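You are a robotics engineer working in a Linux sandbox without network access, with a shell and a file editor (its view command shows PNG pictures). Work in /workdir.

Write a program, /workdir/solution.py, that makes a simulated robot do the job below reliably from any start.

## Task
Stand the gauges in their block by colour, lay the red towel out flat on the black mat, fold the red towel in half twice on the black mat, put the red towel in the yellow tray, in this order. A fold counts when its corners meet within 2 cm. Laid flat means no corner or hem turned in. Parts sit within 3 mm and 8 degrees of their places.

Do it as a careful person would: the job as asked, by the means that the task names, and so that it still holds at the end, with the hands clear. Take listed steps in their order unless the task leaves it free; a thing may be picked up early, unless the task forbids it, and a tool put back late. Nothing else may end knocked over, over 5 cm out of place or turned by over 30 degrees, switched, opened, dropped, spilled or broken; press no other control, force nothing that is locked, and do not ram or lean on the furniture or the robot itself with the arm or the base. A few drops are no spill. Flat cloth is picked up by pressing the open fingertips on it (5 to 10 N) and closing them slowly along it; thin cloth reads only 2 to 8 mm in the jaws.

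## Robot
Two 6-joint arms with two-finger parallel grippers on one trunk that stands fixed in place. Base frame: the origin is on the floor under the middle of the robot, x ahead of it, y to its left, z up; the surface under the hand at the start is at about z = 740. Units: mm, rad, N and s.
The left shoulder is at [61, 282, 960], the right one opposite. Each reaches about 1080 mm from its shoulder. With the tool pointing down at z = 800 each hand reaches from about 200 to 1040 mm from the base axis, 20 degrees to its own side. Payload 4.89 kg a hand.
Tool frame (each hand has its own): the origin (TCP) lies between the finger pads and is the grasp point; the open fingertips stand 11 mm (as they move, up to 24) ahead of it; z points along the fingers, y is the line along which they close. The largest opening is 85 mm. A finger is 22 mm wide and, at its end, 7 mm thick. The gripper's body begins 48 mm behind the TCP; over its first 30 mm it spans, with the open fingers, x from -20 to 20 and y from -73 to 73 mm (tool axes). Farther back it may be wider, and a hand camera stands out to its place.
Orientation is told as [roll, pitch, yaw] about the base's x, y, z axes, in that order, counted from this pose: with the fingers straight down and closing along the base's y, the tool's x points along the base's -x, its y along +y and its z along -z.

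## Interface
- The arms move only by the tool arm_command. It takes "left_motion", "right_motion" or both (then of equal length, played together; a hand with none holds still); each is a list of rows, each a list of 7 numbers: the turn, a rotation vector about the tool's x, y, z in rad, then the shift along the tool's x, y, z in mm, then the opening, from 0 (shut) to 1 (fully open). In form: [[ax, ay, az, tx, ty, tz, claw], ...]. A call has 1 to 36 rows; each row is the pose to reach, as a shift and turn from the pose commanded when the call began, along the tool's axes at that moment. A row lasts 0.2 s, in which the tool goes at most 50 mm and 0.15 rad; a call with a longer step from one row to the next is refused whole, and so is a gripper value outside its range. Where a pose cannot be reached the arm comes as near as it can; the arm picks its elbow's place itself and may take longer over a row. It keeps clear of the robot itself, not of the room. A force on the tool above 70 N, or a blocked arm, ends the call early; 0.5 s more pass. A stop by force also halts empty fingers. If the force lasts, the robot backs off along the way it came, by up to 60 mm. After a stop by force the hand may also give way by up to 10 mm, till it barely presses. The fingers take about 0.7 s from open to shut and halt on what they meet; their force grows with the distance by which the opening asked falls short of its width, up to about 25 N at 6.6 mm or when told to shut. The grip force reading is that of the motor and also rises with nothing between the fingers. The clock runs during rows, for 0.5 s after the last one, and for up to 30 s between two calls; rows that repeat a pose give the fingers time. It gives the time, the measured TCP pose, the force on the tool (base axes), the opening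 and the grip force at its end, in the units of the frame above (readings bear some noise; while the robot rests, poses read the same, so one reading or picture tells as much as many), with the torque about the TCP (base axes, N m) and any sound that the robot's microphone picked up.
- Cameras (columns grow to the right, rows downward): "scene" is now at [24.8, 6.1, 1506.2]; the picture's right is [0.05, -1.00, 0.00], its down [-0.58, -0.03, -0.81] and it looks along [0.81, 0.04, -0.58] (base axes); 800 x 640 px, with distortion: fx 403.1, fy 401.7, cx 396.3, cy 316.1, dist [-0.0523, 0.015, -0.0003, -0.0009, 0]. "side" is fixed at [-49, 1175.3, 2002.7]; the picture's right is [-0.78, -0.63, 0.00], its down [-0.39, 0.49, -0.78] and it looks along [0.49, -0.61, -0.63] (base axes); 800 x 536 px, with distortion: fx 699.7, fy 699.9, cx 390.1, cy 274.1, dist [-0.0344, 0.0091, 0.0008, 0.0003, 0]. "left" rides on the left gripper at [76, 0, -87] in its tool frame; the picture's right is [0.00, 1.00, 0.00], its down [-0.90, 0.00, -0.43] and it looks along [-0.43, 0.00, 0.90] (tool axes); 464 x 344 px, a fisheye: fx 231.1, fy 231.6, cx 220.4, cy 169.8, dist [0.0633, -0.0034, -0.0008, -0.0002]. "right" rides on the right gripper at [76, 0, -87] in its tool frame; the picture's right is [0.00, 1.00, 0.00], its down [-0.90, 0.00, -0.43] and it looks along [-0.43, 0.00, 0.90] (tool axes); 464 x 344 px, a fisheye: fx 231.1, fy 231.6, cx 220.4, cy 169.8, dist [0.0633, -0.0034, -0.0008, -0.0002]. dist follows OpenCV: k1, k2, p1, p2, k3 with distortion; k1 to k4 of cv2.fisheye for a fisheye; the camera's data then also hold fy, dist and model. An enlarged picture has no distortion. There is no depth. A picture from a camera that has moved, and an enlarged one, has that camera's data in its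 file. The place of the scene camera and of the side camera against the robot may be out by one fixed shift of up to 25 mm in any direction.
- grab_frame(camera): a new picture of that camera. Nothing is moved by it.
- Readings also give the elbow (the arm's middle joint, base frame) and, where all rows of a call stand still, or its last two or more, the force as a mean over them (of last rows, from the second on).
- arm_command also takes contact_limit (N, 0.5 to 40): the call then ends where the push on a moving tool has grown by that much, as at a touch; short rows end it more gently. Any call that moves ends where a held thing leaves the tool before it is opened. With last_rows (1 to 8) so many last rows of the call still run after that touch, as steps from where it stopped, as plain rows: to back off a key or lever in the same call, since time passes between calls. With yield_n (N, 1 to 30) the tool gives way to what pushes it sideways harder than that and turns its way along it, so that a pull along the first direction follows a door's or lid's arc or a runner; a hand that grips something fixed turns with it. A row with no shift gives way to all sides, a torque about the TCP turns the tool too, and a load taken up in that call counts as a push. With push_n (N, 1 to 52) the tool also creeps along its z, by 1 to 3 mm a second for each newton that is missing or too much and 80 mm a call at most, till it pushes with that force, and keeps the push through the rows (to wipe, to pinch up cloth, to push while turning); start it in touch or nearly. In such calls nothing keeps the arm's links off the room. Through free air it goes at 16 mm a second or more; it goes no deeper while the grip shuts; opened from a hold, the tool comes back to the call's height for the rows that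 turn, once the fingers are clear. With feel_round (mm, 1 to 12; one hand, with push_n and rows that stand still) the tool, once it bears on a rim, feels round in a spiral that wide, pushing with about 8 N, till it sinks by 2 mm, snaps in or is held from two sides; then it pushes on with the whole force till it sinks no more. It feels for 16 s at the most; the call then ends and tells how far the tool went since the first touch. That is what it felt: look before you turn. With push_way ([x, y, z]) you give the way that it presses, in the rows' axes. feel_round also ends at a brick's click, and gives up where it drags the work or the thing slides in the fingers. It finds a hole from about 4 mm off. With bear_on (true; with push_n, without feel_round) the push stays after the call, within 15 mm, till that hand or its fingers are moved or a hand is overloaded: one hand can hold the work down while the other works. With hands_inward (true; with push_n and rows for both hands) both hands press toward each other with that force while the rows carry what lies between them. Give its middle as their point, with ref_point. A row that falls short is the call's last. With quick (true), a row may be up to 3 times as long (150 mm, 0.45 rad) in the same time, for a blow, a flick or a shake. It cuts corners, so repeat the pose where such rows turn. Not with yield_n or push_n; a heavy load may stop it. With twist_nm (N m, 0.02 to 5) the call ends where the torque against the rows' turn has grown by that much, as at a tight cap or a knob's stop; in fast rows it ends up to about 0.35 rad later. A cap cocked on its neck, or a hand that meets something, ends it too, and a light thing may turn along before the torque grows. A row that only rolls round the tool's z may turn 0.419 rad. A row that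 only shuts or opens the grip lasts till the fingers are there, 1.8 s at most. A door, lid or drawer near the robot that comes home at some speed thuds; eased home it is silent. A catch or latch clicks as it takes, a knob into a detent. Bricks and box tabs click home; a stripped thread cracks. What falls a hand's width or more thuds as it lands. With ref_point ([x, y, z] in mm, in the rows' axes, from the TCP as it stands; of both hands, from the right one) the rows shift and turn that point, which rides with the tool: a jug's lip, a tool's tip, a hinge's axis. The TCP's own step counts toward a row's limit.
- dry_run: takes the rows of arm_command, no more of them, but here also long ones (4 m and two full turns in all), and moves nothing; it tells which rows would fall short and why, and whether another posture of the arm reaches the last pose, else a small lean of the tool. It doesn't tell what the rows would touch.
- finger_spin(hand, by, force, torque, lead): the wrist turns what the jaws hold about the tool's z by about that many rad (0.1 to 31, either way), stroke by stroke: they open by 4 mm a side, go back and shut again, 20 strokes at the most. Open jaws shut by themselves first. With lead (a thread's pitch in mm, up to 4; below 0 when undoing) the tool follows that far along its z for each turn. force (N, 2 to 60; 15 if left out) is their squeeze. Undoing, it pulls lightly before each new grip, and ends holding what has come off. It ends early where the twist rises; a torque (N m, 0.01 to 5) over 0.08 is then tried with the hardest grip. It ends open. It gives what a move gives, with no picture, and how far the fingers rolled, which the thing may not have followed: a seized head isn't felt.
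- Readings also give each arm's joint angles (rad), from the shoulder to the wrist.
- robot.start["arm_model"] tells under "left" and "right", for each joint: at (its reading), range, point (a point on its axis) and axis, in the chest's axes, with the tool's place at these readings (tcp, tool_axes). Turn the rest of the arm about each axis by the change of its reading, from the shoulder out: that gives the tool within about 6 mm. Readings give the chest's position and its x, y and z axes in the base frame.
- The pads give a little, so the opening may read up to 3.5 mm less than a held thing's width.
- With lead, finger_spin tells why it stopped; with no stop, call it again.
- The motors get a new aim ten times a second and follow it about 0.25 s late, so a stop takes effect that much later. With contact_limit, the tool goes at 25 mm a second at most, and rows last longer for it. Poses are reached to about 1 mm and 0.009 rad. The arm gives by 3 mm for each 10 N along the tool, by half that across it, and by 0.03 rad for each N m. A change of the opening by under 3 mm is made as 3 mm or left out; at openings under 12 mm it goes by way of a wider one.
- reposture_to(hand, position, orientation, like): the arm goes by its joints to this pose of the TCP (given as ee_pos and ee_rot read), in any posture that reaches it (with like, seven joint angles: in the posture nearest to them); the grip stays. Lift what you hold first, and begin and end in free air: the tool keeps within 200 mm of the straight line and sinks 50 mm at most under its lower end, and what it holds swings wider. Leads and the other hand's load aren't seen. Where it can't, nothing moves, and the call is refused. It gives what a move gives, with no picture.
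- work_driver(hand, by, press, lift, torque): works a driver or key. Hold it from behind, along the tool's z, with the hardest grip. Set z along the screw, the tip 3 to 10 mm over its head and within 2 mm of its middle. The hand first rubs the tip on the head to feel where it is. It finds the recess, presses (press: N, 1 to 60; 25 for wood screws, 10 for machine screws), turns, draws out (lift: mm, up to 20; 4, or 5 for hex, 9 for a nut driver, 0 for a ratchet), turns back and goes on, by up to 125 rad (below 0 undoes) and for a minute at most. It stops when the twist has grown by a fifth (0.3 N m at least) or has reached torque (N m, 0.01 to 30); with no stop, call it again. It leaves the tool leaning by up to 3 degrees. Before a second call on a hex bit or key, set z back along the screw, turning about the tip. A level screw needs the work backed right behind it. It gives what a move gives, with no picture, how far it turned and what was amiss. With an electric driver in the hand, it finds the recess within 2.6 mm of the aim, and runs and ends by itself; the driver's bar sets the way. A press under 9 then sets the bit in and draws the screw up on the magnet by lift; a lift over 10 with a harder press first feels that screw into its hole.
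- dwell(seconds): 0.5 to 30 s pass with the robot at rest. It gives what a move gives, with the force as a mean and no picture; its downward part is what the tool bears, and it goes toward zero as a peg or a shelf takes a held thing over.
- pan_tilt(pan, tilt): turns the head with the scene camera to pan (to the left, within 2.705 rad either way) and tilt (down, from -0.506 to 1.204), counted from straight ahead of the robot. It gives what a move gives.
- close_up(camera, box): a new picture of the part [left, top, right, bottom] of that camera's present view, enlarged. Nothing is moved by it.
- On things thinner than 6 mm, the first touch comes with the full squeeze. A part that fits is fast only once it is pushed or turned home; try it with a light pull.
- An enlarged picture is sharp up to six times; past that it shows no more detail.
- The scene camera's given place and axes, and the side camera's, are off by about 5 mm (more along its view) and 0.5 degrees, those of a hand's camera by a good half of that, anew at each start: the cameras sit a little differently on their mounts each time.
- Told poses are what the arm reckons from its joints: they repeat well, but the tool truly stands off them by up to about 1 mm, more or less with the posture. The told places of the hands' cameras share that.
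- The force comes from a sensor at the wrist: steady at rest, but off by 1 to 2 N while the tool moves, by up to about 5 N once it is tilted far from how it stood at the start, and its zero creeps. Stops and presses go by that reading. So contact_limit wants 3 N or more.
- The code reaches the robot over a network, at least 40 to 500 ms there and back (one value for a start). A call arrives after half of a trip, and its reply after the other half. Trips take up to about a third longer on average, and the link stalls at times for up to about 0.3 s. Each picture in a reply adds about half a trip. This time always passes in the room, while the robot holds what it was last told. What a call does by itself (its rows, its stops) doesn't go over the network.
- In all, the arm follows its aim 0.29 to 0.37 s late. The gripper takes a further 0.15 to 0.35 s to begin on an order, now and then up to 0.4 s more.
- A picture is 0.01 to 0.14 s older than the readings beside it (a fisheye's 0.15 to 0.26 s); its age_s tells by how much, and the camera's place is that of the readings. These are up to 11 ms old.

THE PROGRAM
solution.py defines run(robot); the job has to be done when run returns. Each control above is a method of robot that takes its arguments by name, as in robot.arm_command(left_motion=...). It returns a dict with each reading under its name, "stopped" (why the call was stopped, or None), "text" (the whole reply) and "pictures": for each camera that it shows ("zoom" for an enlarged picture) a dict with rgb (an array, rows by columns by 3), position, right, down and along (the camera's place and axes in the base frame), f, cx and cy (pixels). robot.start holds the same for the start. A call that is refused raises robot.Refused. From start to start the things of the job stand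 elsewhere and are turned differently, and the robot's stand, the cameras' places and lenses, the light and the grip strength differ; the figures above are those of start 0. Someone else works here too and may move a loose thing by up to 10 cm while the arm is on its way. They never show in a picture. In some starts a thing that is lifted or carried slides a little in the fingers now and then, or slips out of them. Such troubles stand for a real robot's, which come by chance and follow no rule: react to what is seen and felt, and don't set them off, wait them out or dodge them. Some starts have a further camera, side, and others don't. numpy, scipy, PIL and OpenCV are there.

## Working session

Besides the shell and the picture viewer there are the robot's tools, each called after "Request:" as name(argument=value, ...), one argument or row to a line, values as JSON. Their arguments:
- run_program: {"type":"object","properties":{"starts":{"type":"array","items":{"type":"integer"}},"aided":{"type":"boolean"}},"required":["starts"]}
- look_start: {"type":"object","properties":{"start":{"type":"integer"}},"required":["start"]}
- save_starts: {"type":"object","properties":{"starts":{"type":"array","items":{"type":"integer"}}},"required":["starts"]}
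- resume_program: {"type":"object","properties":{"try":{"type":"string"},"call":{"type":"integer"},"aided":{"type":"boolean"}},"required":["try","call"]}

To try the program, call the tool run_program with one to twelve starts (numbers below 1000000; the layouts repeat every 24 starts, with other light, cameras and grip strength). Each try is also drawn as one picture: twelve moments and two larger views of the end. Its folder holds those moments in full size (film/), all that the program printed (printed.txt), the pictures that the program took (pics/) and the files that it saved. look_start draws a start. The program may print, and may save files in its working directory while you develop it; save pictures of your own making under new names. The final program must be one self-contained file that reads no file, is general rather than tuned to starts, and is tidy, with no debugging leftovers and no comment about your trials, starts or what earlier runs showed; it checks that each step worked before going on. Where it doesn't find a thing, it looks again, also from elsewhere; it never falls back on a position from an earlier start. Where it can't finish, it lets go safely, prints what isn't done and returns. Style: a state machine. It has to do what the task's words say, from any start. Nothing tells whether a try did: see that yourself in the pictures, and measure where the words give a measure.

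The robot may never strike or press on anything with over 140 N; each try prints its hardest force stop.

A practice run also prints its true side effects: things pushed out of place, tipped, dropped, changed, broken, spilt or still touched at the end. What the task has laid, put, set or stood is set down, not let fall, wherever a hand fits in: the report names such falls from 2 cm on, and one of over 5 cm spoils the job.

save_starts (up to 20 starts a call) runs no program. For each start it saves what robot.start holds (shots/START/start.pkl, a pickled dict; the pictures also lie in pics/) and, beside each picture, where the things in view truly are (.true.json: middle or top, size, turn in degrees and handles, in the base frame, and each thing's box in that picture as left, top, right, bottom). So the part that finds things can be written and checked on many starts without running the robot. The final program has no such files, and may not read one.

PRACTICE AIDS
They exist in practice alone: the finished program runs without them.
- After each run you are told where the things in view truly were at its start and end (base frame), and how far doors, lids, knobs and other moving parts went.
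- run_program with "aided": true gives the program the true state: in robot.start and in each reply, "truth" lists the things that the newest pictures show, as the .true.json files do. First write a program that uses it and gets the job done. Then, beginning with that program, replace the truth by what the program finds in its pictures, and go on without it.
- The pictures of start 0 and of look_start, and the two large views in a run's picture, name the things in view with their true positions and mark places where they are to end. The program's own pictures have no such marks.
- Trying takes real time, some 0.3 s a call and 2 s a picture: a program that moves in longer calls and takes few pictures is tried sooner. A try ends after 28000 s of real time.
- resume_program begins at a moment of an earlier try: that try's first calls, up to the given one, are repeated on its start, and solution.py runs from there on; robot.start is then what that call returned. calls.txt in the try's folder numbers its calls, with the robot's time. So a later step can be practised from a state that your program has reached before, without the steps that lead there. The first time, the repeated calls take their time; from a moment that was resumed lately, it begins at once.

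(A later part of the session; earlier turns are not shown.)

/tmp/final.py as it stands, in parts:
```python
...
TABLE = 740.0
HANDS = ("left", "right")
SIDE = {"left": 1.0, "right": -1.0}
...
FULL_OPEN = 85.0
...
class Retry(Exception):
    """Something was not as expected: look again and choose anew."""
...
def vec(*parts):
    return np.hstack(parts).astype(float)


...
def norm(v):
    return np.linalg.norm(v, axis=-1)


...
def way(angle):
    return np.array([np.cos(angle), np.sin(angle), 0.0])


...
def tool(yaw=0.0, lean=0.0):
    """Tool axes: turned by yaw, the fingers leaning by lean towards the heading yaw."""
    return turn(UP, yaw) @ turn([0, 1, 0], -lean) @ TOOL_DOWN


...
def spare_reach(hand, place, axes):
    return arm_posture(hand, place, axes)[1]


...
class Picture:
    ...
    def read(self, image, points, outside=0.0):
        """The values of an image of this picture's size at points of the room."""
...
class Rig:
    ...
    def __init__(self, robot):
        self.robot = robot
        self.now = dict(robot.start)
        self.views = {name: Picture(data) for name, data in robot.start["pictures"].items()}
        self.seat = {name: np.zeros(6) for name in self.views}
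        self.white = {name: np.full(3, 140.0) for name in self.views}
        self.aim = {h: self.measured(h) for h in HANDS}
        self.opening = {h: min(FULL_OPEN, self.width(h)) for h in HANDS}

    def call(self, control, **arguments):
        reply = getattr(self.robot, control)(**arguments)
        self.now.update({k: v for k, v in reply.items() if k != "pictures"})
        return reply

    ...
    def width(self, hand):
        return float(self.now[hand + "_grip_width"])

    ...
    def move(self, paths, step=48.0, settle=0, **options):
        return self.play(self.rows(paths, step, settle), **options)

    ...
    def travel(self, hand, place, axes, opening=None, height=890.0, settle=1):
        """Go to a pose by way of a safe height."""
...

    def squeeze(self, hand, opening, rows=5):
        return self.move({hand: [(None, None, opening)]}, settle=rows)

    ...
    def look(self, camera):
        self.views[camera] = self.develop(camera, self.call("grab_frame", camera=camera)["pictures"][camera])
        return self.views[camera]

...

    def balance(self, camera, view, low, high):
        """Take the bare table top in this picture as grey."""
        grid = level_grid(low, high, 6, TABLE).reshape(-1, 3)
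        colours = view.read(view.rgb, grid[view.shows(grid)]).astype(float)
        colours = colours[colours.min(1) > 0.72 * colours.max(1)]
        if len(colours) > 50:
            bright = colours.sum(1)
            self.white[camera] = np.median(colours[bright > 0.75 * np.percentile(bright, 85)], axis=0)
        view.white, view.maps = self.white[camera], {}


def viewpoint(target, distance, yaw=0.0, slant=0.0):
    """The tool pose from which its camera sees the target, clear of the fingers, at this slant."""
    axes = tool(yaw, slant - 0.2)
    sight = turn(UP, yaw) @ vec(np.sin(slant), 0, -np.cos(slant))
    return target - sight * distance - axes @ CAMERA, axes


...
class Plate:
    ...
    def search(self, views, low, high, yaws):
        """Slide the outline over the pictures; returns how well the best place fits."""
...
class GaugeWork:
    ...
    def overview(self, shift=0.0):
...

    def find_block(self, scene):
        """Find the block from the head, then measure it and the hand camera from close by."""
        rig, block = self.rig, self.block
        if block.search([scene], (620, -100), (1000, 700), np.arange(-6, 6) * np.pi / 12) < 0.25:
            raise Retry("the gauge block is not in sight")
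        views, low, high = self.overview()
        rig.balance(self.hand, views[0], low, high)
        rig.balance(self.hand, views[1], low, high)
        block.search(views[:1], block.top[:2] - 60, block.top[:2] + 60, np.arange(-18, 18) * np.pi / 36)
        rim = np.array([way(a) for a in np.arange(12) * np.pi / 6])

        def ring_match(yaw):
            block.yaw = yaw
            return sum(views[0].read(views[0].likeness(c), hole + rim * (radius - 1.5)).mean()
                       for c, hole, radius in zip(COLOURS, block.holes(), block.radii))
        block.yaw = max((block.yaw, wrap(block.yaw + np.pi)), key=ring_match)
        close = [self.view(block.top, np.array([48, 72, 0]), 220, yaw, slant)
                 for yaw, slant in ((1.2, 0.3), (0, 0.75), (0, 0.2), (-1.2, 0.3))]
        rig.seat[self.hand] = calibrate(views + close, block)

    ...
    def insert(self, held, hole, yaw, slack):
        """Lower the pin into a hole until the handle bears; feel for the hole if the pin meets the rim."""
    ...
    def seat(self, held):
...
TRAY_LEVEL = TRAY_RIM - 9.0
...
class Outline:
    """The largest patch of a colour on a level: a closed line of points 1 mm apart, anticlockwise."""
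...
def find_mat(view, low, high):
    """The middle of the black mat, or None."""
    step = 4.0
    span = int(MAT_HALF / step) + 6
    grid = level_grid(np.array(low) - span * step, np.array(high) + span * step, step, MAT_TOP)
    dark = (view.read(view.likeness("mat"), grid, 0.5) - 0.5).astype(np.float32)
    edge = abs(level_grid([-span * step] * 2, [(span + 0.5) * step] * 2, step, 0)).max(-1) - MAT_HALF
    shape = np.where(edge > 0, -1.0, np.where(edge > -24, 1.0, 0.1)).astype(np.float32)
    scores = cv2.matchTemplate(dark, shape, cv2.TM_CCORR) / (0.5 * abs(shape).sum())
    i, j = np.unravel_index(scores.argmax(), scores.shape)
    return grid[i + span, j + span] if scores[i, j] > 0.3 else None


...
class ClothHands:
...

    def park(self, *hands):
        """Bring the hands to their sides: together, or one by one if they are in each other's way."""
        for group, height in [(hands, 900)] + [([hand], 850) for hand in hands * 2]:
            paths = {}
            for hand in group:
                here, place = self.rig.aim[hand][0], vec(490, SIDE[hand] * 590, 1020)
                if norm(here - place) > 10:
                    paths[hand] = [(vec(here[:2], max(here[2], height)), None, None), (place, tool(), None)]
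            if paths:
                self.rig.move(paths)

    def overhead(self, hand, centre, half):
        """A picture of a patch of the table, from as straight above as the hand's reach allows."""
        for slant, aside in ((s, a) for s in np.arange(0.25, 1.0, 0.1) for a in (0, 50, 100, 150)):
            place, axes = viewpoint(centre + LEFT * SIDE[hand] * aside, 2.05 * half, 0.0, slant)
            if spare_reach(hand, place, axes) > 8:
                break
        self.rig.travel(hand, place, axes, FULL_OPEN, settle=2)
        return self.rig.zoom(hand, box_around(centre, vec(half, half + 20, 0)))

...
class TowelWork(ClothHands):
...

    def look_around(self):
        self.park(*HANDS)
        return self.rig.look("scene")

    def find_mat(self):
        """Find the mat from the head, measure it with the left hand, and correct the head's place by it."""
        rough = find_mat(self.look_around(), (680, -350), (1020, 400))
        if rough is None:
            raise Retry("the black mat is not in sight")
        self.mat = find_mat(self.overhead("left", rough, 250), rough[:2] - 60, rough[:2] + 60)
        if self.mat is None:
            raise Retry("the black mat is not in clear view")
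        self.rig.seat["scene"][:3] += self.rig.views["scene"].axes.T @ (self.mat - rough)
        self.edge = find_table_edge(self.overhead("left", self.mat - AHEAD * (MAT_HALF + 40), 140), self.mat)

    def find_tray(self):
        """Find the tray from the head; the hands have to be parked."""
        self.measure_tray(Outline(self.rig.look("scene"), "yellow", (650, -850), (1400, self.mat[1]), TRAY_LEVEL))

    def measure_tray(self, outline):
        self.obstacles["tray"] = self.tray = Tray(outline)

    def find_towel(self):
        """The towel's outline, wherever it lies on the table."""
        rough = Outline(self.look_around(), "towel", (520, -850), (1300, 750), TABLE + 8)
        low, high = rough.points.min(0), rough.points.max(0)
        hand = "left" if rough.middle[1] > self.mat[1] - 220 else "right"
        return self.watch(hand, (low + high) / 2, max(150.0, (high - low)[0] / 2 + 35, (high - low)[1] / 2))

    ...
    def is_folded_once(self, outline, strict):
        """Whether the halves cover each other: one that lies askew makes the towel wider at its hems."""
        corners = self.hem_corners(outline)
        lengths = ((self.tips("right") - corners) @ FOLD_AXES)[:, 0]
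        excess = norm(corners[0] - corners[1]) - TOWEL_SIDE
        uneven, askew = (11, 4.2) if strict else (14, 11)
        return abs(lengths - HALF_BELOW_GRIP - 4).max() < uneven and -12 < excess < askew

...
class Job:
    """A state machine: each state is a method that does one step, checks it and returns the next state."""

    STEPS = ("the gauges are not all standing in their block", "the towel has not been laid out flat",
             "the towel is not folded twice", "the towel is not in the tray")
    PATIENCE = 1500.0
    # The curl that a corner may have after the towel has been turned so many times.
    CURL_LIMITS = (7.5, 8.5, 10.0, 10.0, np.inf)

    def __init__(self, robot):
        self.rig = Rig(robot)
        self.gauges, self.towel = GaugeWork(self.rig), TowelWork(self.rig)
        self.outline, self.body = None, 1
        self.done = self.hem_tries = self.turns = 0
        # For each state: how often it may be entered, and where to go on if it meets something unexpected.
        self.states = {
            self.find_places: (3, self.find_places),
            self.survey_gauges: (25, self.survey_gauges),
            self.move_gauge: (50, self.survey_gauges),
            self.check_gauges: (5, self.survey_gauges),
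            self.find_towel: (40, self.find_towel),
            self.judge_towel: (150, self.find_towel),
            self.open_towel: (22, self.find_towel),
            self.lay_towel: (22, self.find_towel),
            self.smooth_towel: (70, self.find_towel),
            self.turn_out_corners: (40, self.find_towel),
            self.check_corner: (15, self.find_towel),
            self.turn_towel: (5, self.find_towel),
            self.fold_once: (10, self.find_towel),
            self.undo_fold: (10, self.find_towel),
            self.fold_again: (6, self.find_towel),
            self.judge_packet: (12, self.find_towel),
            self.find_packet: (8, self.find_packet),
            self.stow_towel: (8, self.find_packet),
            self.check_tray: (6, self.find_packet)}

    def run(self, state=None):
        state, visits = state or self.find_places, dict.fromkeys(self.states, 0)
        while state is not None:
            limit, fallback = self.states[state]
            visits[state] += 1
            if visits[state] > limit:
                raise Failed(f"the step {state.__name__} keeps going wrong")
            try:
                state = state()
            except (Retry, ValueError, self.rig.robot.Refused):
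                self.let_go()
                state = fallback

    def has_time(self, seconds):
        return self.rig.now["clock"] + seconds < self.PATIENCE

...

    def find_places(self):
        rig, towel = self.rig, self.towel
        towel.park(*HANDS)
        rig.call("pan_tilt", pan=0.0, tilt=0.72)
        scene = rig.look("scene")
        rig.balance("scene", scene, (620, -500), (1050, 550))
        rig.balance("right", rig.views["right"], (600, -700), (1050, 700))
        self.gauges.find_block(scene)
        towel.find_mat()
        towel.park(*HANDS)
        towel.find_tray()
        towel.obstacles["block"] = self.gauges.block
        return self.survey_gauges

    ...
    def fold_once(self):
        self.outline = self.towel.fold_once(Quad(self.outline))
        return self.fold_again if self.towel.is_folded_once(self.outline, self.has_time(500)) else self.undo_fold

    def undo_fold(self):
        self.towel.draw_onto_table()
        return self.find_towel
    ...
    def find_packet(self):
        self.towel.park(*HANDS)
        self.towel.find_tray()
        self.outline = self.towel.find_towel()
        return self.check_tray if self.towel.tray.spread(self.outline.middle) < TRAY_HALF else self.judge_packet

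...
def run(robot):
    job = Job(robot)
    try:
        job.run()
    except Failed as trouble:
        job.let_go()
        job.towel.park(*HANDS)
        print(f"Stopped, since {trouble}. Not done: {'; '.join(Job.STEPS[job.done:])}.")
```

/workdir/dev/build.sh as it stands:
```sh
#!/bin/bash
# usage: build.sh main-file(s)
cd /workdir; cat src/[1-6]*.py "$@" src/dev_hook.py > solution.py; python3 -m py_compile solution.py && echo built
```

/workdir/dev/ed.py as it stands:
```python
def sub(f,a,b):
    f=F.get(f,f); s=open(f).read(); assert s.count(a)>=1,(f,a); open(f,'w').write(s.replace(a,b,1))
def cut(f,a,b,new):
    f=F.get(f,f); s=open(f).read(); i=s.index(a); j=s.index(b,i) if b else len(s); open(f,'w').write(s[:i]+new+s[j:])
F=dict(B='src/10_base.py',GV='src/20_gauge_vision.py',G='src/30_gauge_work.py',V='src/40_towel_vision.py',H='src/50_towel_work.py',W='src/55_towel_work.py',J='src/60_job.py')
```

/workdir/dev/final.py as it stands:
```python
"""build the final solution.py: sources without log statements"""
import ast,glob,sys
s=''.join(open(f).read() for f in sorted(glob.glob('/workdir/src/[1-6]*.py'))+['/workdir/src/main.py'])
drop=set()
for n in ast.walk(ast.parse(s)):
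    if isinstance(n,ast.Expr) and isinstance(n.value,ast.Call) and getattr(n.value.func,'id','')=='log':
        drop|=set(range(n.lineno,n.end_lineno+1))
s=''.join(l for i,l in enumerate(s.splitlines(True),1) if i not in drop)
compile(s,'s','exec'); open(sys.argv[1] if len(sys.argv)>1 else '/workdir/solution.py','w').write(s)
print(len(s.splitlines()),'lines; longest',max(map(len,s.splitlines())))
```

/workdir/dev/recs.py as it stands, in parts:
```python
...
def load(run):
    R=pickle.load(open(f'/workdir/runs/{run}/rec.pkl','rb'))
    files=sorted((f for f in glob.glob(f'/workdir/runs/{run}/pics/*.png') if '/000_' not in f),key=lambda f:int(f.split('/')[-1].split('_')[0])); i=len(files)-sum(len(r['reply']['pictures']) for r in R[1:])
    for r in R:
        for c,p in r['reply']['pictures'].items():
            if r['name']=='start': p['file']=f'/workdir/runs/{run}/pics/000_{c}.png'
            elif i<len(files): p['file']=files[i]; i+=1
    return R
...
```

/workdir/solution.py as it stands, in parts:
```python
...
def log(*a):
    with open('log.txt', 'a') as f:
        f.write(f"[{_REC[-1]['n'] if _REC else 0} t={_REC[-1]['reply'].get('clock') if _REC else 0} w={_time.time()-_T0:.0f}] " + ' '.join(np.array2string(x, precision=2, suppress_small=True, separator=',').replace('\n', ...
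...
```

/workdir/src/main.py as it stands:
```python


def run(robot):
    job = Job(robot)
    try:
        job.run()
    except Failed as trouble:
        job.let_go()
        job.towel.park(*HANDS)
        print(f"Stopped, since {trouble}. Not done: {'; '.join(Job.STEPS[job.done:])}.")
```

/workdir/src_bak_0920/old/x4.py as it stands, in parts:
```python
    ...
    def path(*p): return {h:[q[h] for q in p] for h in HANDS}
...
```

View /workdir/dev/ck_check_corner.png

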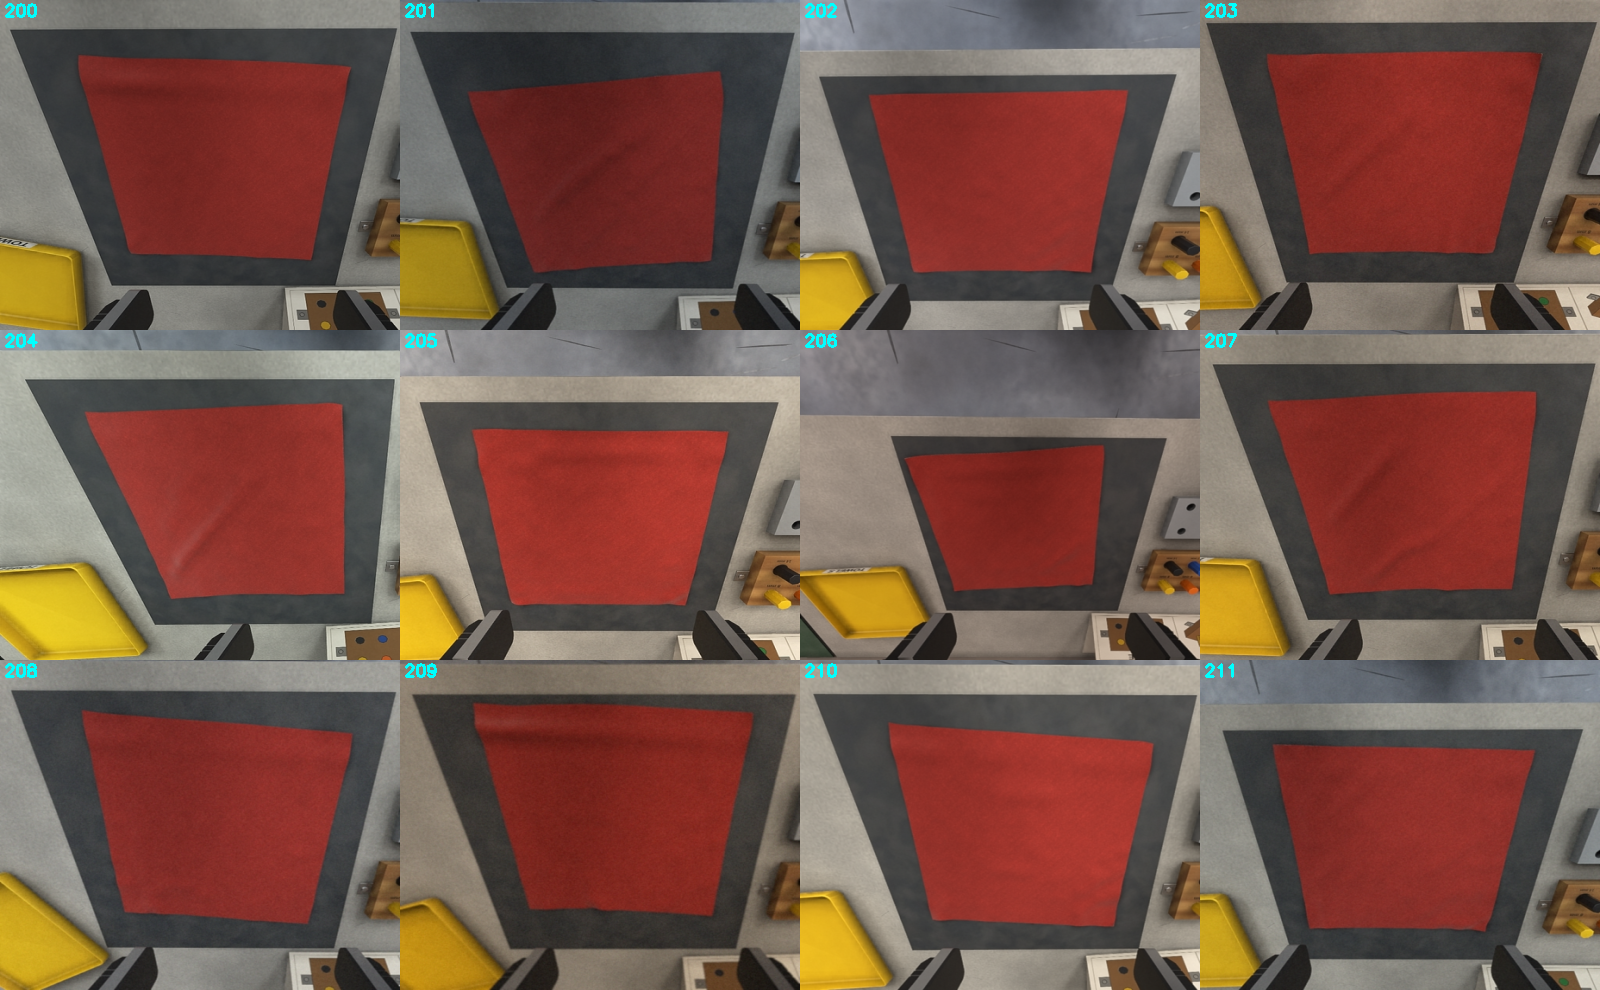

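View /workdir/dev/ck_judge_packet.png

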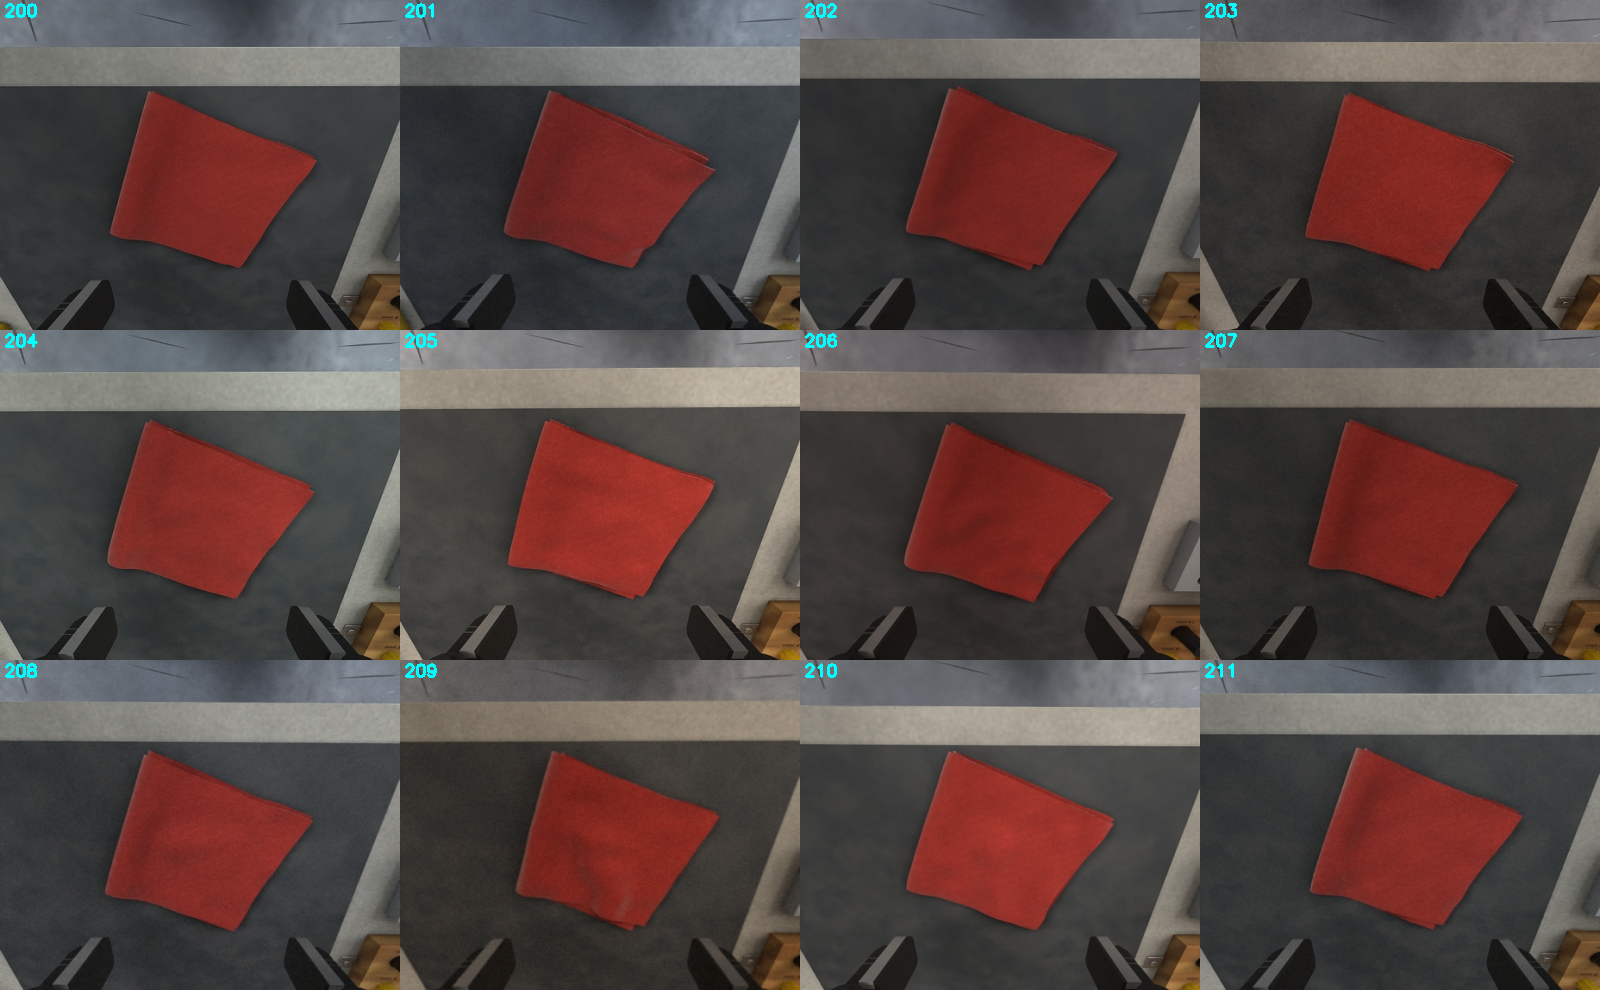

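View /workdir/dev/ck_check_tray.png

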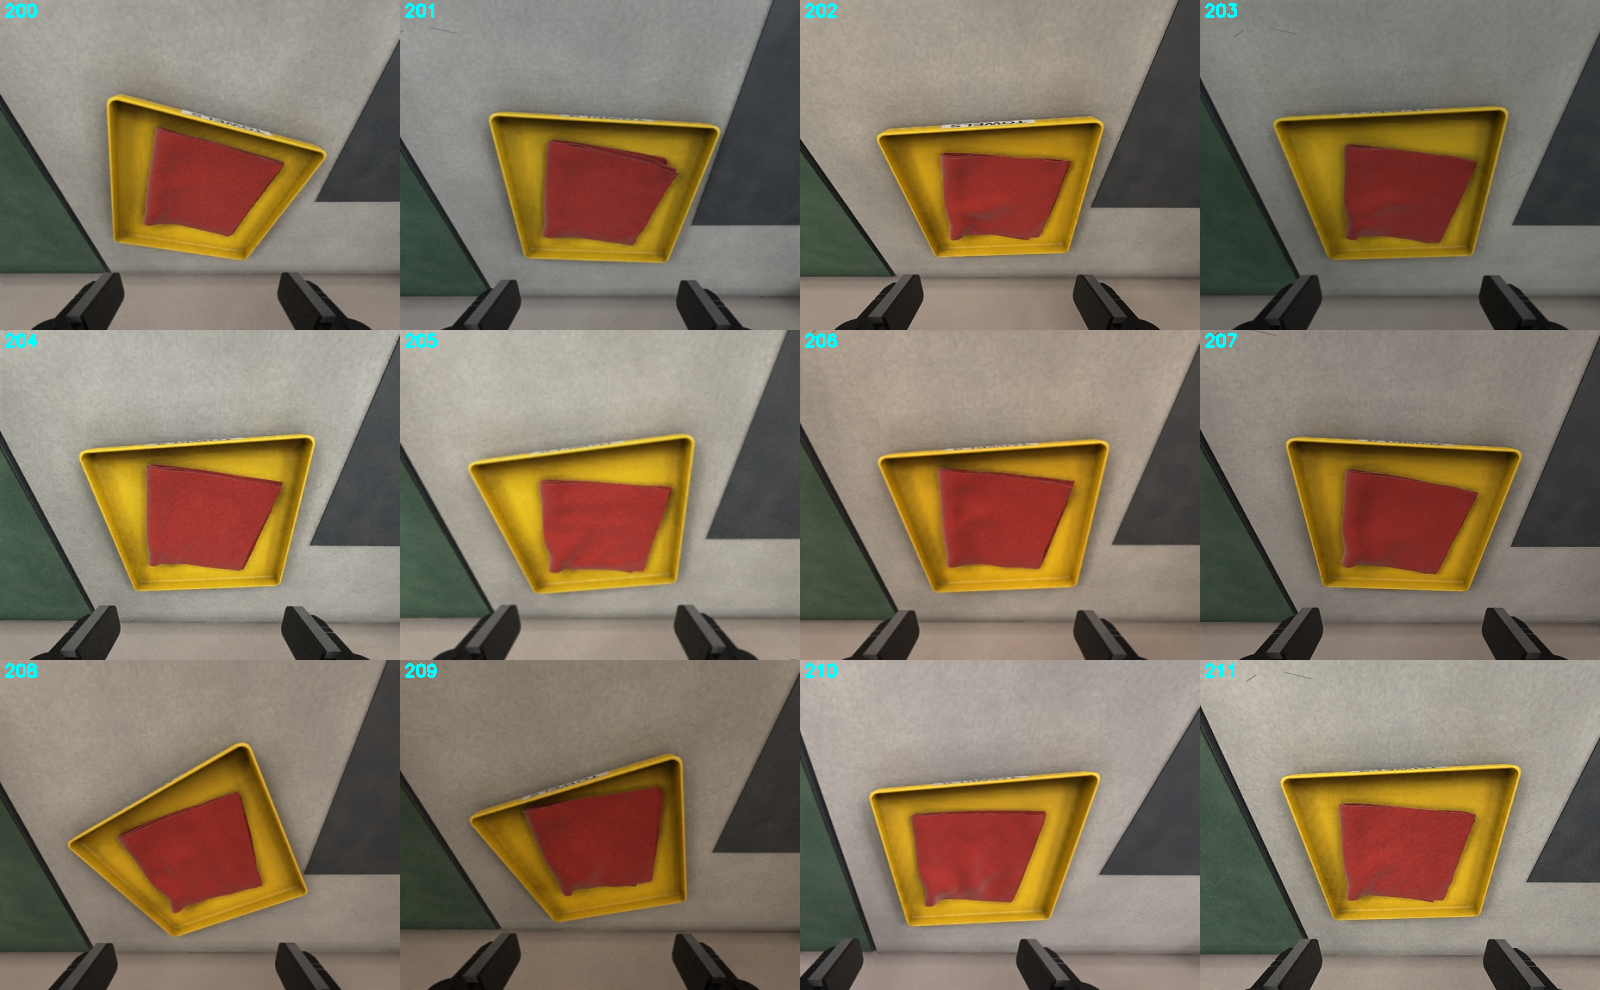

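```bash
cd /workdir && grep -n "red" runs/048_start201/log.txt | cut -c1-200 | head -40; grep -n -B12 -A8 "RETRY" runs/048_start201/log.txt | cut -c1-200; grep -n -B8 -A12 "RETRY" runs/048_start206/log.txt | cut -c1-200
```

```text
7:[27 t=None w=82] survey red [687.46,307.84,750.  ] tilt 90.00 head 87.29 score 0.94
60:[111 t=230.0 w=323] choose red raise 10.91
61:[115 t=None w=336] locate red [688.56,307.78,750.  ] tilt 90.00 head 86.93 score 0.84
62:[117 t=None w=345] locate red [688.55,307.62,750.  ] tilt 90.00 head 86.83 score 0.89
63:[117 t=None w=345] pick red raise [689.21,320.08,768.2 ] 86.93 40.00 36.00
69:[129 t=277.8 w=381] choose red seat 18.31
70:[133 t=None w=392] locate red [750.05,319.91,784.  ] tilt 0.00 head 177.16 score 1.00
71:[133 t=None w=392] pick red seat [747.67,319.91,806.35] -0.00 9.74 40.00
77:[151 t=324.1 w=447] RETRY the red gauge did not go into its hole
80:[155 t=None w=457] survey red [678.06,346.55,750.  ] tilt 90.00 head -58.47 score 1.00
82:[155 t=None w=457] choose red raise 10.91
83:[159 t=None w=473] locate red [678.3 ,346.45,750.  ] tilt 90.00 head -58.65 score 1.00
84:[161 t=None w=482] locate red [678.18,346.71,750.  ] tilt 90.00 head -58.57 score 1.00
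85:[161 t=None w=482] pick red raise [684.68,336.05,768.2 ] -58.65 40.00 36.00
91:[173 t=378.0 w=529] choose red seat 18.31
92:[177 t=None w=540] locate red [749.87,319.35,784.  ] tilt 0.00 head -172.84 score 1.00
93:[177 t=None w=540] pick red seat [747.5 ,319.35,806.35] -0.00 9.74 40.00
101:[194 t=None w=590] check red [946.78,419.2 ,787.95] tilt 2.02 head -126.26 score 1.00
65-[126 t=271.3 w=373] enter 5.72 [-1.3, 0.5,-0.1] None
66-[127 t=273.7 w=376] down 19.22 [-1.2, 0.3, 0.7]
67-[129 t=277.8 w=381] placed [751.65,319.41,784.  ] tilt 0.00 head 0.00 score 0.00
68-[129 t=277.8 w=381] STATE move_gauge
69-[129 t=277.8 w=381] choose red seat 18.31
70-[133 t=None w=392] locate red [750.05,319.91,784.  ] tilt 0.00 head 177.16 score 1.00
71-[133 t=None w=392] pick red seat [747.67,319.91,806.35] -0.00 9.74 40.00
72-[137 t=296.1 w=402] gripped 20.80 38.60 [-0.2, 0.9, 0.6] [ 1.78,-0.03,22.32] [-0.17,-0.  ,-0.99]
73-[140 t=None w=411] ring [ 0.33,-0.13, 0.  ] truth None
74-[143 t=307.8 w=420] enter 6.54 [-0.3, 0.7, 0.9] None
75-[144 t=309.5 w=424] down 7.84 [-0.5, 0.8, 1.5]
76-[145 t=311.4 w=427] down 7.84 [-0.6, 0.8, 1.8]
77:[151 t=324.1 w=447] RETRY the red gauge did not go into its hole
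78-[151 t=324.1 w=447] STATE survey_gauges
79-[155 t=None w=457] stand 0.91544104 [778.71,369.43,764.  ] -0.00 None
80-[155 t=None w=457] survey red [678.06,346.55,750.  ] tilt 90.00 head -58.47 score 1.00
81-[155 t=None w=457] STATE move_gauge
82-[155 t=None w=457] choose red raise 10.91
83-[159 t=None w=473] locate red [678.3 ,346.45,750.  ] tilt 90.00 head -58.65 score 1.00
84-[161 t=None w=482] locate red [678.18,346.71,750.  ] tilt 90.00 head -58.57 score 1.00
85-[161 t=None w=482] pick red raise [684.68,336.05,768.2 ] -58.65 40.00 36.00
54-[104 t=None w=295] ring [0.2,0.3,0. ] truth None
55-[107 t=197.7 w=301] enter 6.40 [ 0.6,-0.6, 0.7] None
56-[108 t=199.8 w=304] down 19.50 [ 0.3,-0.1, 1.4]
57-[110 t=203.2 w=307] placed [893.61,319.3 ,788.1 ] tilt 0.00 head 0.00 score 0.00
58-[110 t=203.2 w=307] STATE move_gauge
59-[110 t=203.2 w=307] choose red shift 3.72
60-[114 t=None w=316] locate red [718.28,326.75,750.  ] tilt 90.00 head 93.47 score 0.82
61-[116 t=None w=322] locate red None
62:[116 t=None w=322] RETRY the red gauge is no longer where it was
63-[117 t=214.2 w=324] STATE survey_gauges
64-[121 t=None w=333] stand 0.9186574 [780.47,269.39,764.  ] -0.00 None
65-[121 t=None w=334] survey red [701.54,393.98,750.  ] tilt 90.00 head 94.67 score 0.88
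66-[121 t=None w=334] STATE move_gauge
67-[121 t=None w=334] choose red raise 30.00
68-[125 t=None w=347] locate red [701.85,394.56,750.  ] tilt 90.00 head 93.92 score 1.00
69-[127 t=None w=355] locate red [701.76,394.48,750.  ] tilt 90.00 head 93.76 score 1.00
70-[127 t=None w=355] pick red raise [700.91,406.93,768.2 ] 93.92 40.00 36.00
71-[131 t=242.8 w=364] gripped 20.80 43.10 [ 0.6, 0.9,-0.3] [-2.46,-0.11,20.91] [-0.77,-0.01,-0.64]
72-[136 t=255.1 w=379] enter 5.76 [ 0.4,-1. , 3.6] None
73-[137 t=257.2 w=383] down 20.16 [ 0.4,-0.9, 5. ]
74-[139 t=260.7 w=388] placed [753.42,219.42,784.  ] tilt 0.00 head 0.00 score 0.00
```

```bash
cd /workdir && python3 - <<'EOF'
import pickle,numpy as np
R=pickle.load(open('runs/048_start201/rec.pkl','rb'))
for r in R[137:152]+R[181:190]:
    p=r['reply']
    print(r['n'],r['name'],{k:(len(v) if 'motion' in k else v) for k,v in r['args'].items()},p.get('clock'),p.get('left_ee_pos'),p.get('left_wrist_force'),p.get('left_moment'),p.get('left_grip_width'),(p.get('stopped') or '')[:95])
EOF
grep -h " down \| enter \| felt " runs/04[5-8]*/log.txt | awk '{print $4,int($5)}' | sort | uniq -c | tr '\n' ';'; ls runs/048_start201/pics | sed -n 38,52p | tr '\n' ' '
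```

```text
137 arm_command {'left_motion': 9} 296.1 [748.0, 320.0, 806.3] [-0.2, 0.9, 0.6] [-0.14, -0.02, -0.02] 20.8 
138 arm_command {'left_motion': 3} 297.7 [747.6, 320.1, 837.9] [-0.5, 0.8, -0.3] [-0.11, -0.07, -0.03] 20.8 
139 arm_command {'left_motion': 13} 301.4 [944.2, 419.8, 844.8] [0.0, 0.9, -0.5] [-0.14, -0.01, -0.02] 20.8 
140 close_up {'camera': 'left', 'box': [158, 108, 276, 232]} None None None None None 
141 arm_command {'left_motion': 3} 303.7 [945.2, 419.9, 833.3] [0.0, 0.8, -0.3] [-0.11, 0.0, -0.01] 20.8 
142 arm_command {'left_motion': 3} 305.4 [944.2, 418.8, 833.9] [-0.1, 1.0, 0.0] [-0.15, -0.04, -0.02] 20.8 
143 arm_command {'left_motion': 7, 'contact_limit': 4} 307.8 [944.1, 418.4, 823.9] [-0.3, 0.7, 0.9] [-0.12, -0.03, 0.0] 20.8 
144 arm_command {'left_motion': 6, 'contact_limit': 6} 309.5 [944.1, 418.5, 822.6] [-0.5, 0.8, 1.5] [-0.13, -0.08, 0.0] 20.8 stopped in row 4 (left hand): the force on the tool changed by as much as was asked; the comman
145 arm_command {'left_motion': 6, 'contact_limit': 12} 311.4 [943.9, 418.5, 822.6] [-0.6, 0.8, 1.8] [-0.16, -0.07, -0.01] 20.8 stopped in row 5 (left hand): the force on the tool changed by as much as was asked; the comman
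146 arm_command {'left_motion': 3} 313.0 [944.3, 418.2, 846.7] [-0.5, 0.5, -0.1] [-0.08, -0.07, -0.02] 20.8 
147 arm_command {'left_motion': 15} 317.1 [652.9, 383.3, 816.7] [-0.3, 0.7, 0.4] [-0.11, -0.04, -0.01] 20.8 
148 arm_command {'left_motion': 9, 'contact_limit': 3.5} 318.7 [653.0, 383.6, 814.0] [0.0, 0.9, 0.8] [-0.15, -0.02, -0.01] 20.8 stopped in row 3 (left hand): the force on the tool changed by as much as was asked; the comman
149 arm_command {'left_motion': 1} 319.9 [653.0, 383.6, 814.7] [-0.2, 1.0, 0.1] [-0.16, -0.03, -0.02] 20.8 
150 arm_command {'left_motion': 5} 322.4 [653.1, 383.6, 814.8] [-0.2, 1.1, 0.5] [-0.18, -0.03, -0.02] 36.4 
151 arm_command {'left_motion': 3} 324.1 [652.6, 383.3, 859.9] [-0.1, 0.4, 0.0] [-0.09, -0.04, -0.01] 36.4 
181 arm_command {'left_motion': 9} 395.5 [747.8, 319.6, 805.8] [-0.1, 1.0, 0.8] [-0.15, 0.01, -0.01] 20.8 
182 arm_command {'left_motion': 3} 397.1 [747.5, 319.8, 838.0] [-0.2, 0.6, -0.2] [-0.1, -0.04, 0.0] 20.8 
183 arm_command {'left_motion': 13} 400.8 [944.9, 419.1, 845.6] [0.4, 0.8, -0.1] [-0.12, 0.04, -0.01] 20.8 
184 close_up {'camera': 'left', 'box': [160, 107, 277, 231]} None None None None None 
185 arm_command {'left_motion': 3} 403.1 [945.0, 419.3, 832.9] [0.0, 0.7, 0.0] [-0.11, -0.01, 0.0] 20.8 
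186 arm_command {'left_motion': 3} 404.7 [944.0, 418.0, 834.0] [0.4, 0.7, 0.1] [-0.1, 0.06, 0.0] 20.8 
187 arm_command {'left_motion': 7, 'contact_limit': 4} 407.3 [944.0, 418.2, 824.5] [0.3, 0.6, 0.3] [-0.1, 0.04, 0.0] 20.8 
188 arm_command {'left_motion': 6, 'contact_limit': 6} 409.8 [943.9, 418.2, 811.1] [0.1, 1.1, 1.6] [-0.17, 0.01, -0.01] 20.8 stopped in row 6 (left hand): the force on the tool changed by as much as was asked; the comman
189 arm_command {'left_motion': 5} 412.3 [943.9, 418.2, 811.1] [0.1, 0.9, 1.0] [-0.14, 0.03, 0.0] 32.4 
      2 down 11;      6 down 13;      6 down 17;     31 down 18;    173 down 19;    101 down 20;      2 down 21;      2 down 23;      2 down 7;      2 enter 0;     23 enter 1;     24 enter 2;      2 enter 3;    158 enter 5;    151 enter 6;      4 felt 18;     25 felt 19;     15 felt 20;      5 felt 21;      1 felt 22;      1 felt 8;037_zoom.png 047_zoom.json 047_zoom.png 057_zoom.json 057_zoom.png 060_zoom.json 060_zoom.png 069_zoom.json 069_zoom.png 079_zoom.json 079_zoom.png 081_zoom.json 081_zoom.png 090_zoom.json 090_zoom.png 
```

```bash
cd /workdir && grep -B4 -A6 "tray is not in clear" runs/04[3-8]*/log.txt | cut -c1-210 | head -70
```

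```text
runs/045_start72/log.txt-[311 t=788.4 w=2063] pinched [('right', array([784., -10., 754.]), 2.7)] | [[703,180,747],[699,172,744],[704,178,743],[697,168,750]] 0.23
runs/045_start72/log.txt-[311 t=788.4 w=2063] regrip 2.70 ERR2=14 | [[703,180,747],[699,172,744],[704,178,743],[697,168,750]] 0.23
runs/045_start72/log.txt-[312 t=794.3 w=2096] at rim ERR2=17 | [[825,-98,746],[819,-104,744],[823,-97,743],[818,-112,748]] 0.21
runs/045_start72/log.txt-[313 t=None w=2098] tray [1029.5,-398.5] [208.  ,297.98] 0.00 True [999.0, -385.0, 744.0]
runs/045_start72/log.txt:[313 t=None w=2098] RETRY the tray is not in clear view 
runs/045_start72/log.txt-[316 t=801.3 w=2131] STATE find_packet
runs/045_start72/log.txt-[318 t=None w=2137] tray [1007.5,-389. ] [283.,256.] 0.00 True [999.0, -385.0, 744.0]
runs/045_start72/log.txt-[321 t=None w=2145] outline right 0.22 True | [[826,-98,746],[819,-104,745],[823,-97,743],[816,-113,748]] 0.22
runs/045_start72/log.txt-[321 t=None w=2145] STATE judge_packet
runs/045_start72/log.txt-[321 t=None w=2145] twice ERR2=18 [[966.0, -169.0], [818.0, -90.0], [774.0, -257.0], [935.0, -291.0]] len [125.,167.,172.,165.] gap [2.,9.,4.,2.] bulge 15.66 0.22 | [[826,-98,746],[819,
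runs/045_start72/log.txt-[321 t=None w=2145] STATE judge_towel
--
runs/045_start72/log.txt-[407 t=1145.9 w=3297] pinched [('right', array([789., -10., 754.]), 3.9)] | [[699,173,751],[707,173,743],[704,172,744],[700,179,744]] 0.23
runs/045_start72/log.txt-[407 t=1145.9 w=3297] regrip 3.90 ERR2=11 | [[699,173,751],[707,173,743],[704,172,744],[700,179,744]] 0.23
runs/045_start72/log.txt-[408 t=1151.9 w=3320] at rim ERR2=11 | [[826,-105,751],[833,-102,743],[830,-104,744],[828,-100,746]] 0.2
runs/045_start72/log.txt-[409 t=None w=3321] tray [1030.06,-399.03] [298.38,208.03] -0.55 True [999.0, -385.0, 744.0]
runs/045_start72/log.txt:[409 t=None w=3321] RETRY the tray is not in clear view 
runs/045_start72/log.txt-[413 t=1160.1 w=3351] STATE find_packet
runs/045_start72/log.txt-[415 t=None w=3358] tray [1007.5 ,-388.97] [283.  ,255.94] 0.00 True [999.0, -385.0, 744.0]
runs/045_start72/log.txt-[418 t=None w=3365] outline right 0.22 True | [[826,-105,752],[833,-102,743],[830,-104,744],[828,-100,746]] 0.22
runs/045_start72/log.txt-[418 t=None w=3365] STATE judge_packet
runs/045_start72/log.txt-[418 t=None w=3365] twice ERR2=12 [[965.0, -176.0], [818.0, -92.0], [774.0, -249.0], [932.0, -302.0]] len [130.,169.,163.,166.] gap [ 1.,11., 4., 3.] bulge 15.24 0.22 | [[826,-105,752],
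runs/045_start72/log.txt-[418 t=None w=3365] STATE judge_towel
--
runs/045_start72/log.txt-[978 t=3052.3 w=9142] pinched [('right', array([787.,  -7., 755.]), 6.0)] | [[698,171,759],[711,158,745],[698,173,743],[700,177,758]] 0.23
runs/045_start72/log.txt-[978 t=3052.3 w=9142] regrip 6.00 ERR2=26 | [[698,171,759],[711,158,745],[698,173,743],[700,177,758]] 0.23
runs/045_start72/log.txt-[979 t=3058.2 w=9167] at rim ERR2=18 | [[827,-103,756],[835,-112,745],[823,-98,744],[830,-98,755]] 0.21
runs/045_start72/log.txt-[980 t=None w=9168] tray [1028.5,-399.4] [210.  ,298.86] 0.00 True [999.0, -385.0, 744.0]
runs/045_start72/log.txt:[980 t=None w=9168] RETRY the tray is not in clear view 
runs/045_start72/log.txt-[984 t=3066.5 w=9196] STATE find_packet
runs/045_start72/log.txt-[986 t=None w=9201] tray [1007.51,-388.99] [256.  ,282.97] -0.03 True [999.0, -385.0, 744.0]
runs/045_start72/log.txt-[989 t=None w=9207] outline right 0.21 True | [[826,-103,757],[835,-112,745],[823,-98,744],[830,-98,756]] 0.22
runs/045_start72/log.txt-[989 t=None w=9207] STATE judge_packet
runs/045_start72/log.txt-[989 t=None w=9207] twice ERR2=18 [[965.0, -166.0], [822.0, -82.0], [779.0, -246.0], [938.0, -292.0]] len [129.,166.,169.,166.] gap [ 4.,14., 4., 2.] bulge 19.59 0.21 | [[826,-103,757],
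runs/045_start72/log.txt-[989 t=None w=9207] STATE judge_towel
--
runs/045_start81/log.txt-[594 t=1804.5 w=5394] pinched [('right', array([794.,  -3., 756.]), 3.2)] | [[701,163,744],[699,163,745],[710,168,745],[699,161,743]] 0.22
runs/045_start81/log.txt-[594 t=1804.5 w=5394] regrip 3.20 ERR2=13 | [[701,163,744],[699,163,745],[710,168,745],[699,161,743]] 0.22
runs/045_start81/log.txt-[595 t=1810.1 w=5413] at rim ERR2=12 | [[826,-62,744],[824,-63,745],[833,-57,744],[823,-64,743]] 0.2
runs/045_start81/log.txt-[596 t=None w=5414] tray [1045.3,-339.7] [274.3,210.3] -3.89 True [1017.0, -335.0, 744.0]
runs/045_start81/log.txt:[596 t=None w=5414] RETRY the tray is not in clear view 
runs/045_start81/log.txt-[600 t=1817.8 w=5439] STATE find_packet
runs/045_start81/log.txt-[602 t=None w=5444] tray [1017.62,-335.69] [249.5 ,277.86] -3.30 True [1017.0, -335.0, 744.0]
runs/045_start81/log.txt-[605 t=None w=5450] outline left 0.26 True | [[826,-62,744],[824,-63,745],[833,-57,744],[823,-64,743]] 0.22
runs/045_start81/log.txt-[605 t=None w=5450] STATE judge_packet
runs/045_start81/log.txt-[605 t=None w=5450] twice ERR2=12 [[1006.0, -112.0], [823.0, -52.0], [784.0, -217.0], [960.0, -264.0]] len [159.,192.,169.,182.] gap [33.,10., 6., 7.] bulge 24.13 0.26 | [[826,-62,744],
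runs/045_start81/log.txt-[605 t=None w=5450] STATE judge_towel
```

```bash
cd /workdir && cat > /tmp/e5.py <<'EOF'
exec(open('dev/ed.py').read())
import re
cut('H','    def park(self, *hands):','    def overhead(','')
sub('B','''    def squeeze(self, hand''','''    def park(self, *hands):
        """Bring the hands to their sides: together, or one by one if they are in each other's way."""
        for group, height in [(hands, 900)] + [([hand], 850) for hand in hands * 2]:
            paths = {}
            for hand in group:
                here, place = self.aim[hand][0], vec(490, SIDE[hand] * 590, 1020)
                if norm(here - place) > 10:
                    paths[hand] = [(vec(here[:2], max(here[2], height)), None, None), (place, tool(), None)]
            if paths:
                self.move(paths)

    def squeeze(self, hand''')
sub('B','''    def balance(self, camera''','''    def search(self, find):
        """What find makes of the head's picture or, if it finds nothing there, of either hand's from above."""
        self.park(*HANDS)
        for camera in ("scene", "right", "left"):
            if camera in HANDS:
                pose = viewpoint(vec(880, SIDE[camera] * 260, TABLE), 450, 0.0, 0.5)
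                self.travel(camera, *pose, FULL_OPEN, settle=2)
            view = self.look(camera)
            self.park(*HANDS)
            try:
                return find(view)
            except Retry:
                if camera == "left":
                    raise

    def balance(self, camera''')
sub('B','''        self.opening = {h: min(FULL_OPEN, self.width(h)) for h in HANDS}
''','''        self.opening = {h: min(FULL_OPEN, self.width(h)) for h in HANDS}
        for hand in HANDS:
            self.balance(hand, self.views[hand], (600, -700), (1050, 700))
''')
cut('G','    def find_block(self, scene):','        views, low, high = self.overview()','''    def sight_block(self, view):
        if self.block.search([view], (620, -100), (1000, 700), np.arange(-6, 6) * np.pi / 12) < 0.25:
            raise Retry("the gauge block is not in sight")

    def find_block(self):
        """Find the block from afar, then measure it and the hand camera from close by."""
        rig, block = self.rig, self.block
        rig.search(self.sight_block)
''')
sub('V','''    """The middle of the black mat, or None."""''','''    """The middle of the black mat."""''')
sub('V','''    return grid[i + span, j + span] if scores[i, j] > 0.3 else None
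''','''    if scores[i, j] <= 0.3:
        raise Retry("the black mat is not in sight")
    return grid[i + span, j + span]
''')
cut('W','    def look_around(self):',"        self.rig.seat[",'''    def find_mat(self):
        """Find the mat from afar, measure it with the left hand, and correct the head's place by it."""
        rough = self.rig.search(lambda view: find_mat(view, (680, -350), (1020, 400)))
        self.mat = find_mat(self.overhead("left", rough, 250), rough[:2] - 60, rough[:2] + 60)
''')
cut('W','    def find_tray(self):','    def measure_tray(','''    def find_tray(self):
        low, high = (650, -850), (1400, self.mat[1])
        self.rig.search(lambda view: self.measure_tray(Outline(view, "yellow", low, high, TRAY_LEVEL)))

''')
sub('W','''Outline(self.look_around(), "towel", (520, -850), (1300, 750), TABLE + 8)''','''self.rig.search(lambda view: Outline(view, "towel", (520, -850), (1300, 750), TABLE + 8))''')
cut('J','    def find_places(self):','        towel.obstacles["block"]','''    def find_places(self):
        rig, towel = self.rig, self.towel
        rig.park(*HANDS)
        rig.call("pan_tilt", pan=0.0, tilt=0.72)
        rig.balance("scene", rig.look("scene"), (620, -500), (1050, 550))
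        self.gauges.find_block()
        towel.find_mat()
        towel.find_tray()
''')
sub('J','''        self.towel.park(*HANDS)
        self.towel.find_tray()''','''        self.towel.find_tray()''')
sub('J','self.towel.park(','self.rig.park(')
sub('src/main.py','job.towel.park(','job.rig.park(')
s=open(F['W']).read(); open(F['W'],'w').write(s.replace('self.park(','self.rig.park('))
sub('J','''        return self.fold_again if self.towel.is_folded_once(self.outline, self.has_time(500)) else self.undo_fold

    def undo_fold(self):
''','''        strict = self.refolds < 5 and self.has_time(600)
        return self.fold_again if self.towel.is_folded_once(self.outline, strict) else self.undo_fold

    def undo_fold(self):
        self.refolds += 1
''')
sub('J','self.hem_tries = self.turns = 0','self.hem_tries = self.turns = self.refolds = 0')
sub('J','''    PATIENCE = 1500.0
''','''    # Seconds after which the towel is not opened anew; as they run out, the checks ask for less.
    PATIENCE = 2400.0
''')
sub('J','''    def run(self, state=None):
        state, visits = state or self.find_places,''','''    def run(self):
        state, visits = self.find_places,''')
EOF
python3 /tmp/e5.py; grep -n "park(" src/*.py | grep -v "rig.park\|10_base"; cat > src/t1.py <<'EOF'


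_whole_run = run
def run(robot):
    if not robot.start.get("truth"):
        return _whole_run(robot)
    job = Job(robot); rig = job.rig; look = rig.look
    def blind(camera):
        view = look(camera)
        if camera == "scene":
            view.rgb = np.full_like(view.rgb, 128)
        log('look', camera)
        return view
    rig.look = blind
    for step in (job.find_places, job.find_towel):
        try:
            step()
        except Retry as e:
            log('RETRY', e)
    rig.park(*HANDS)
EOF
dev/build.sh src/main.py src/t1.py; python3 dev/final.py /tmp/final.py; python3 dev/lint.py /tmp/final.py; python3 - <<'EOF'
import sys; sys.path.insert(0,'/workdir')
from solution import *
for h in HANDS:
    p,a=viewpoint(vec(880, SIDE[h]*260, TABLE),450,0.0,0.5); print(h,p.round(),spare_reach(h,p,a))
EOF
```

```text
src/z1.py:24:    w.release(*HANDS); w.park(*HANDS)
src/z2.py:6:    w.park('left'); both_layers(w,'right',hem,inward,6,6,48.)
src/z3.py:16:    w.park('left'); w.yaw['right']=0.
src/z4.py:43:    rig.go('left',rig.aim['left'][0]-AHEAD*50+UP*8,step=8,settle=1); show(w,'withdrawn'); w.park("left")
built
2170 lines; longest 119
left [ 763.  260. 1074.] 189.04174958599583
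right [ 763. -260. 1074.] 189.04174958599583
```

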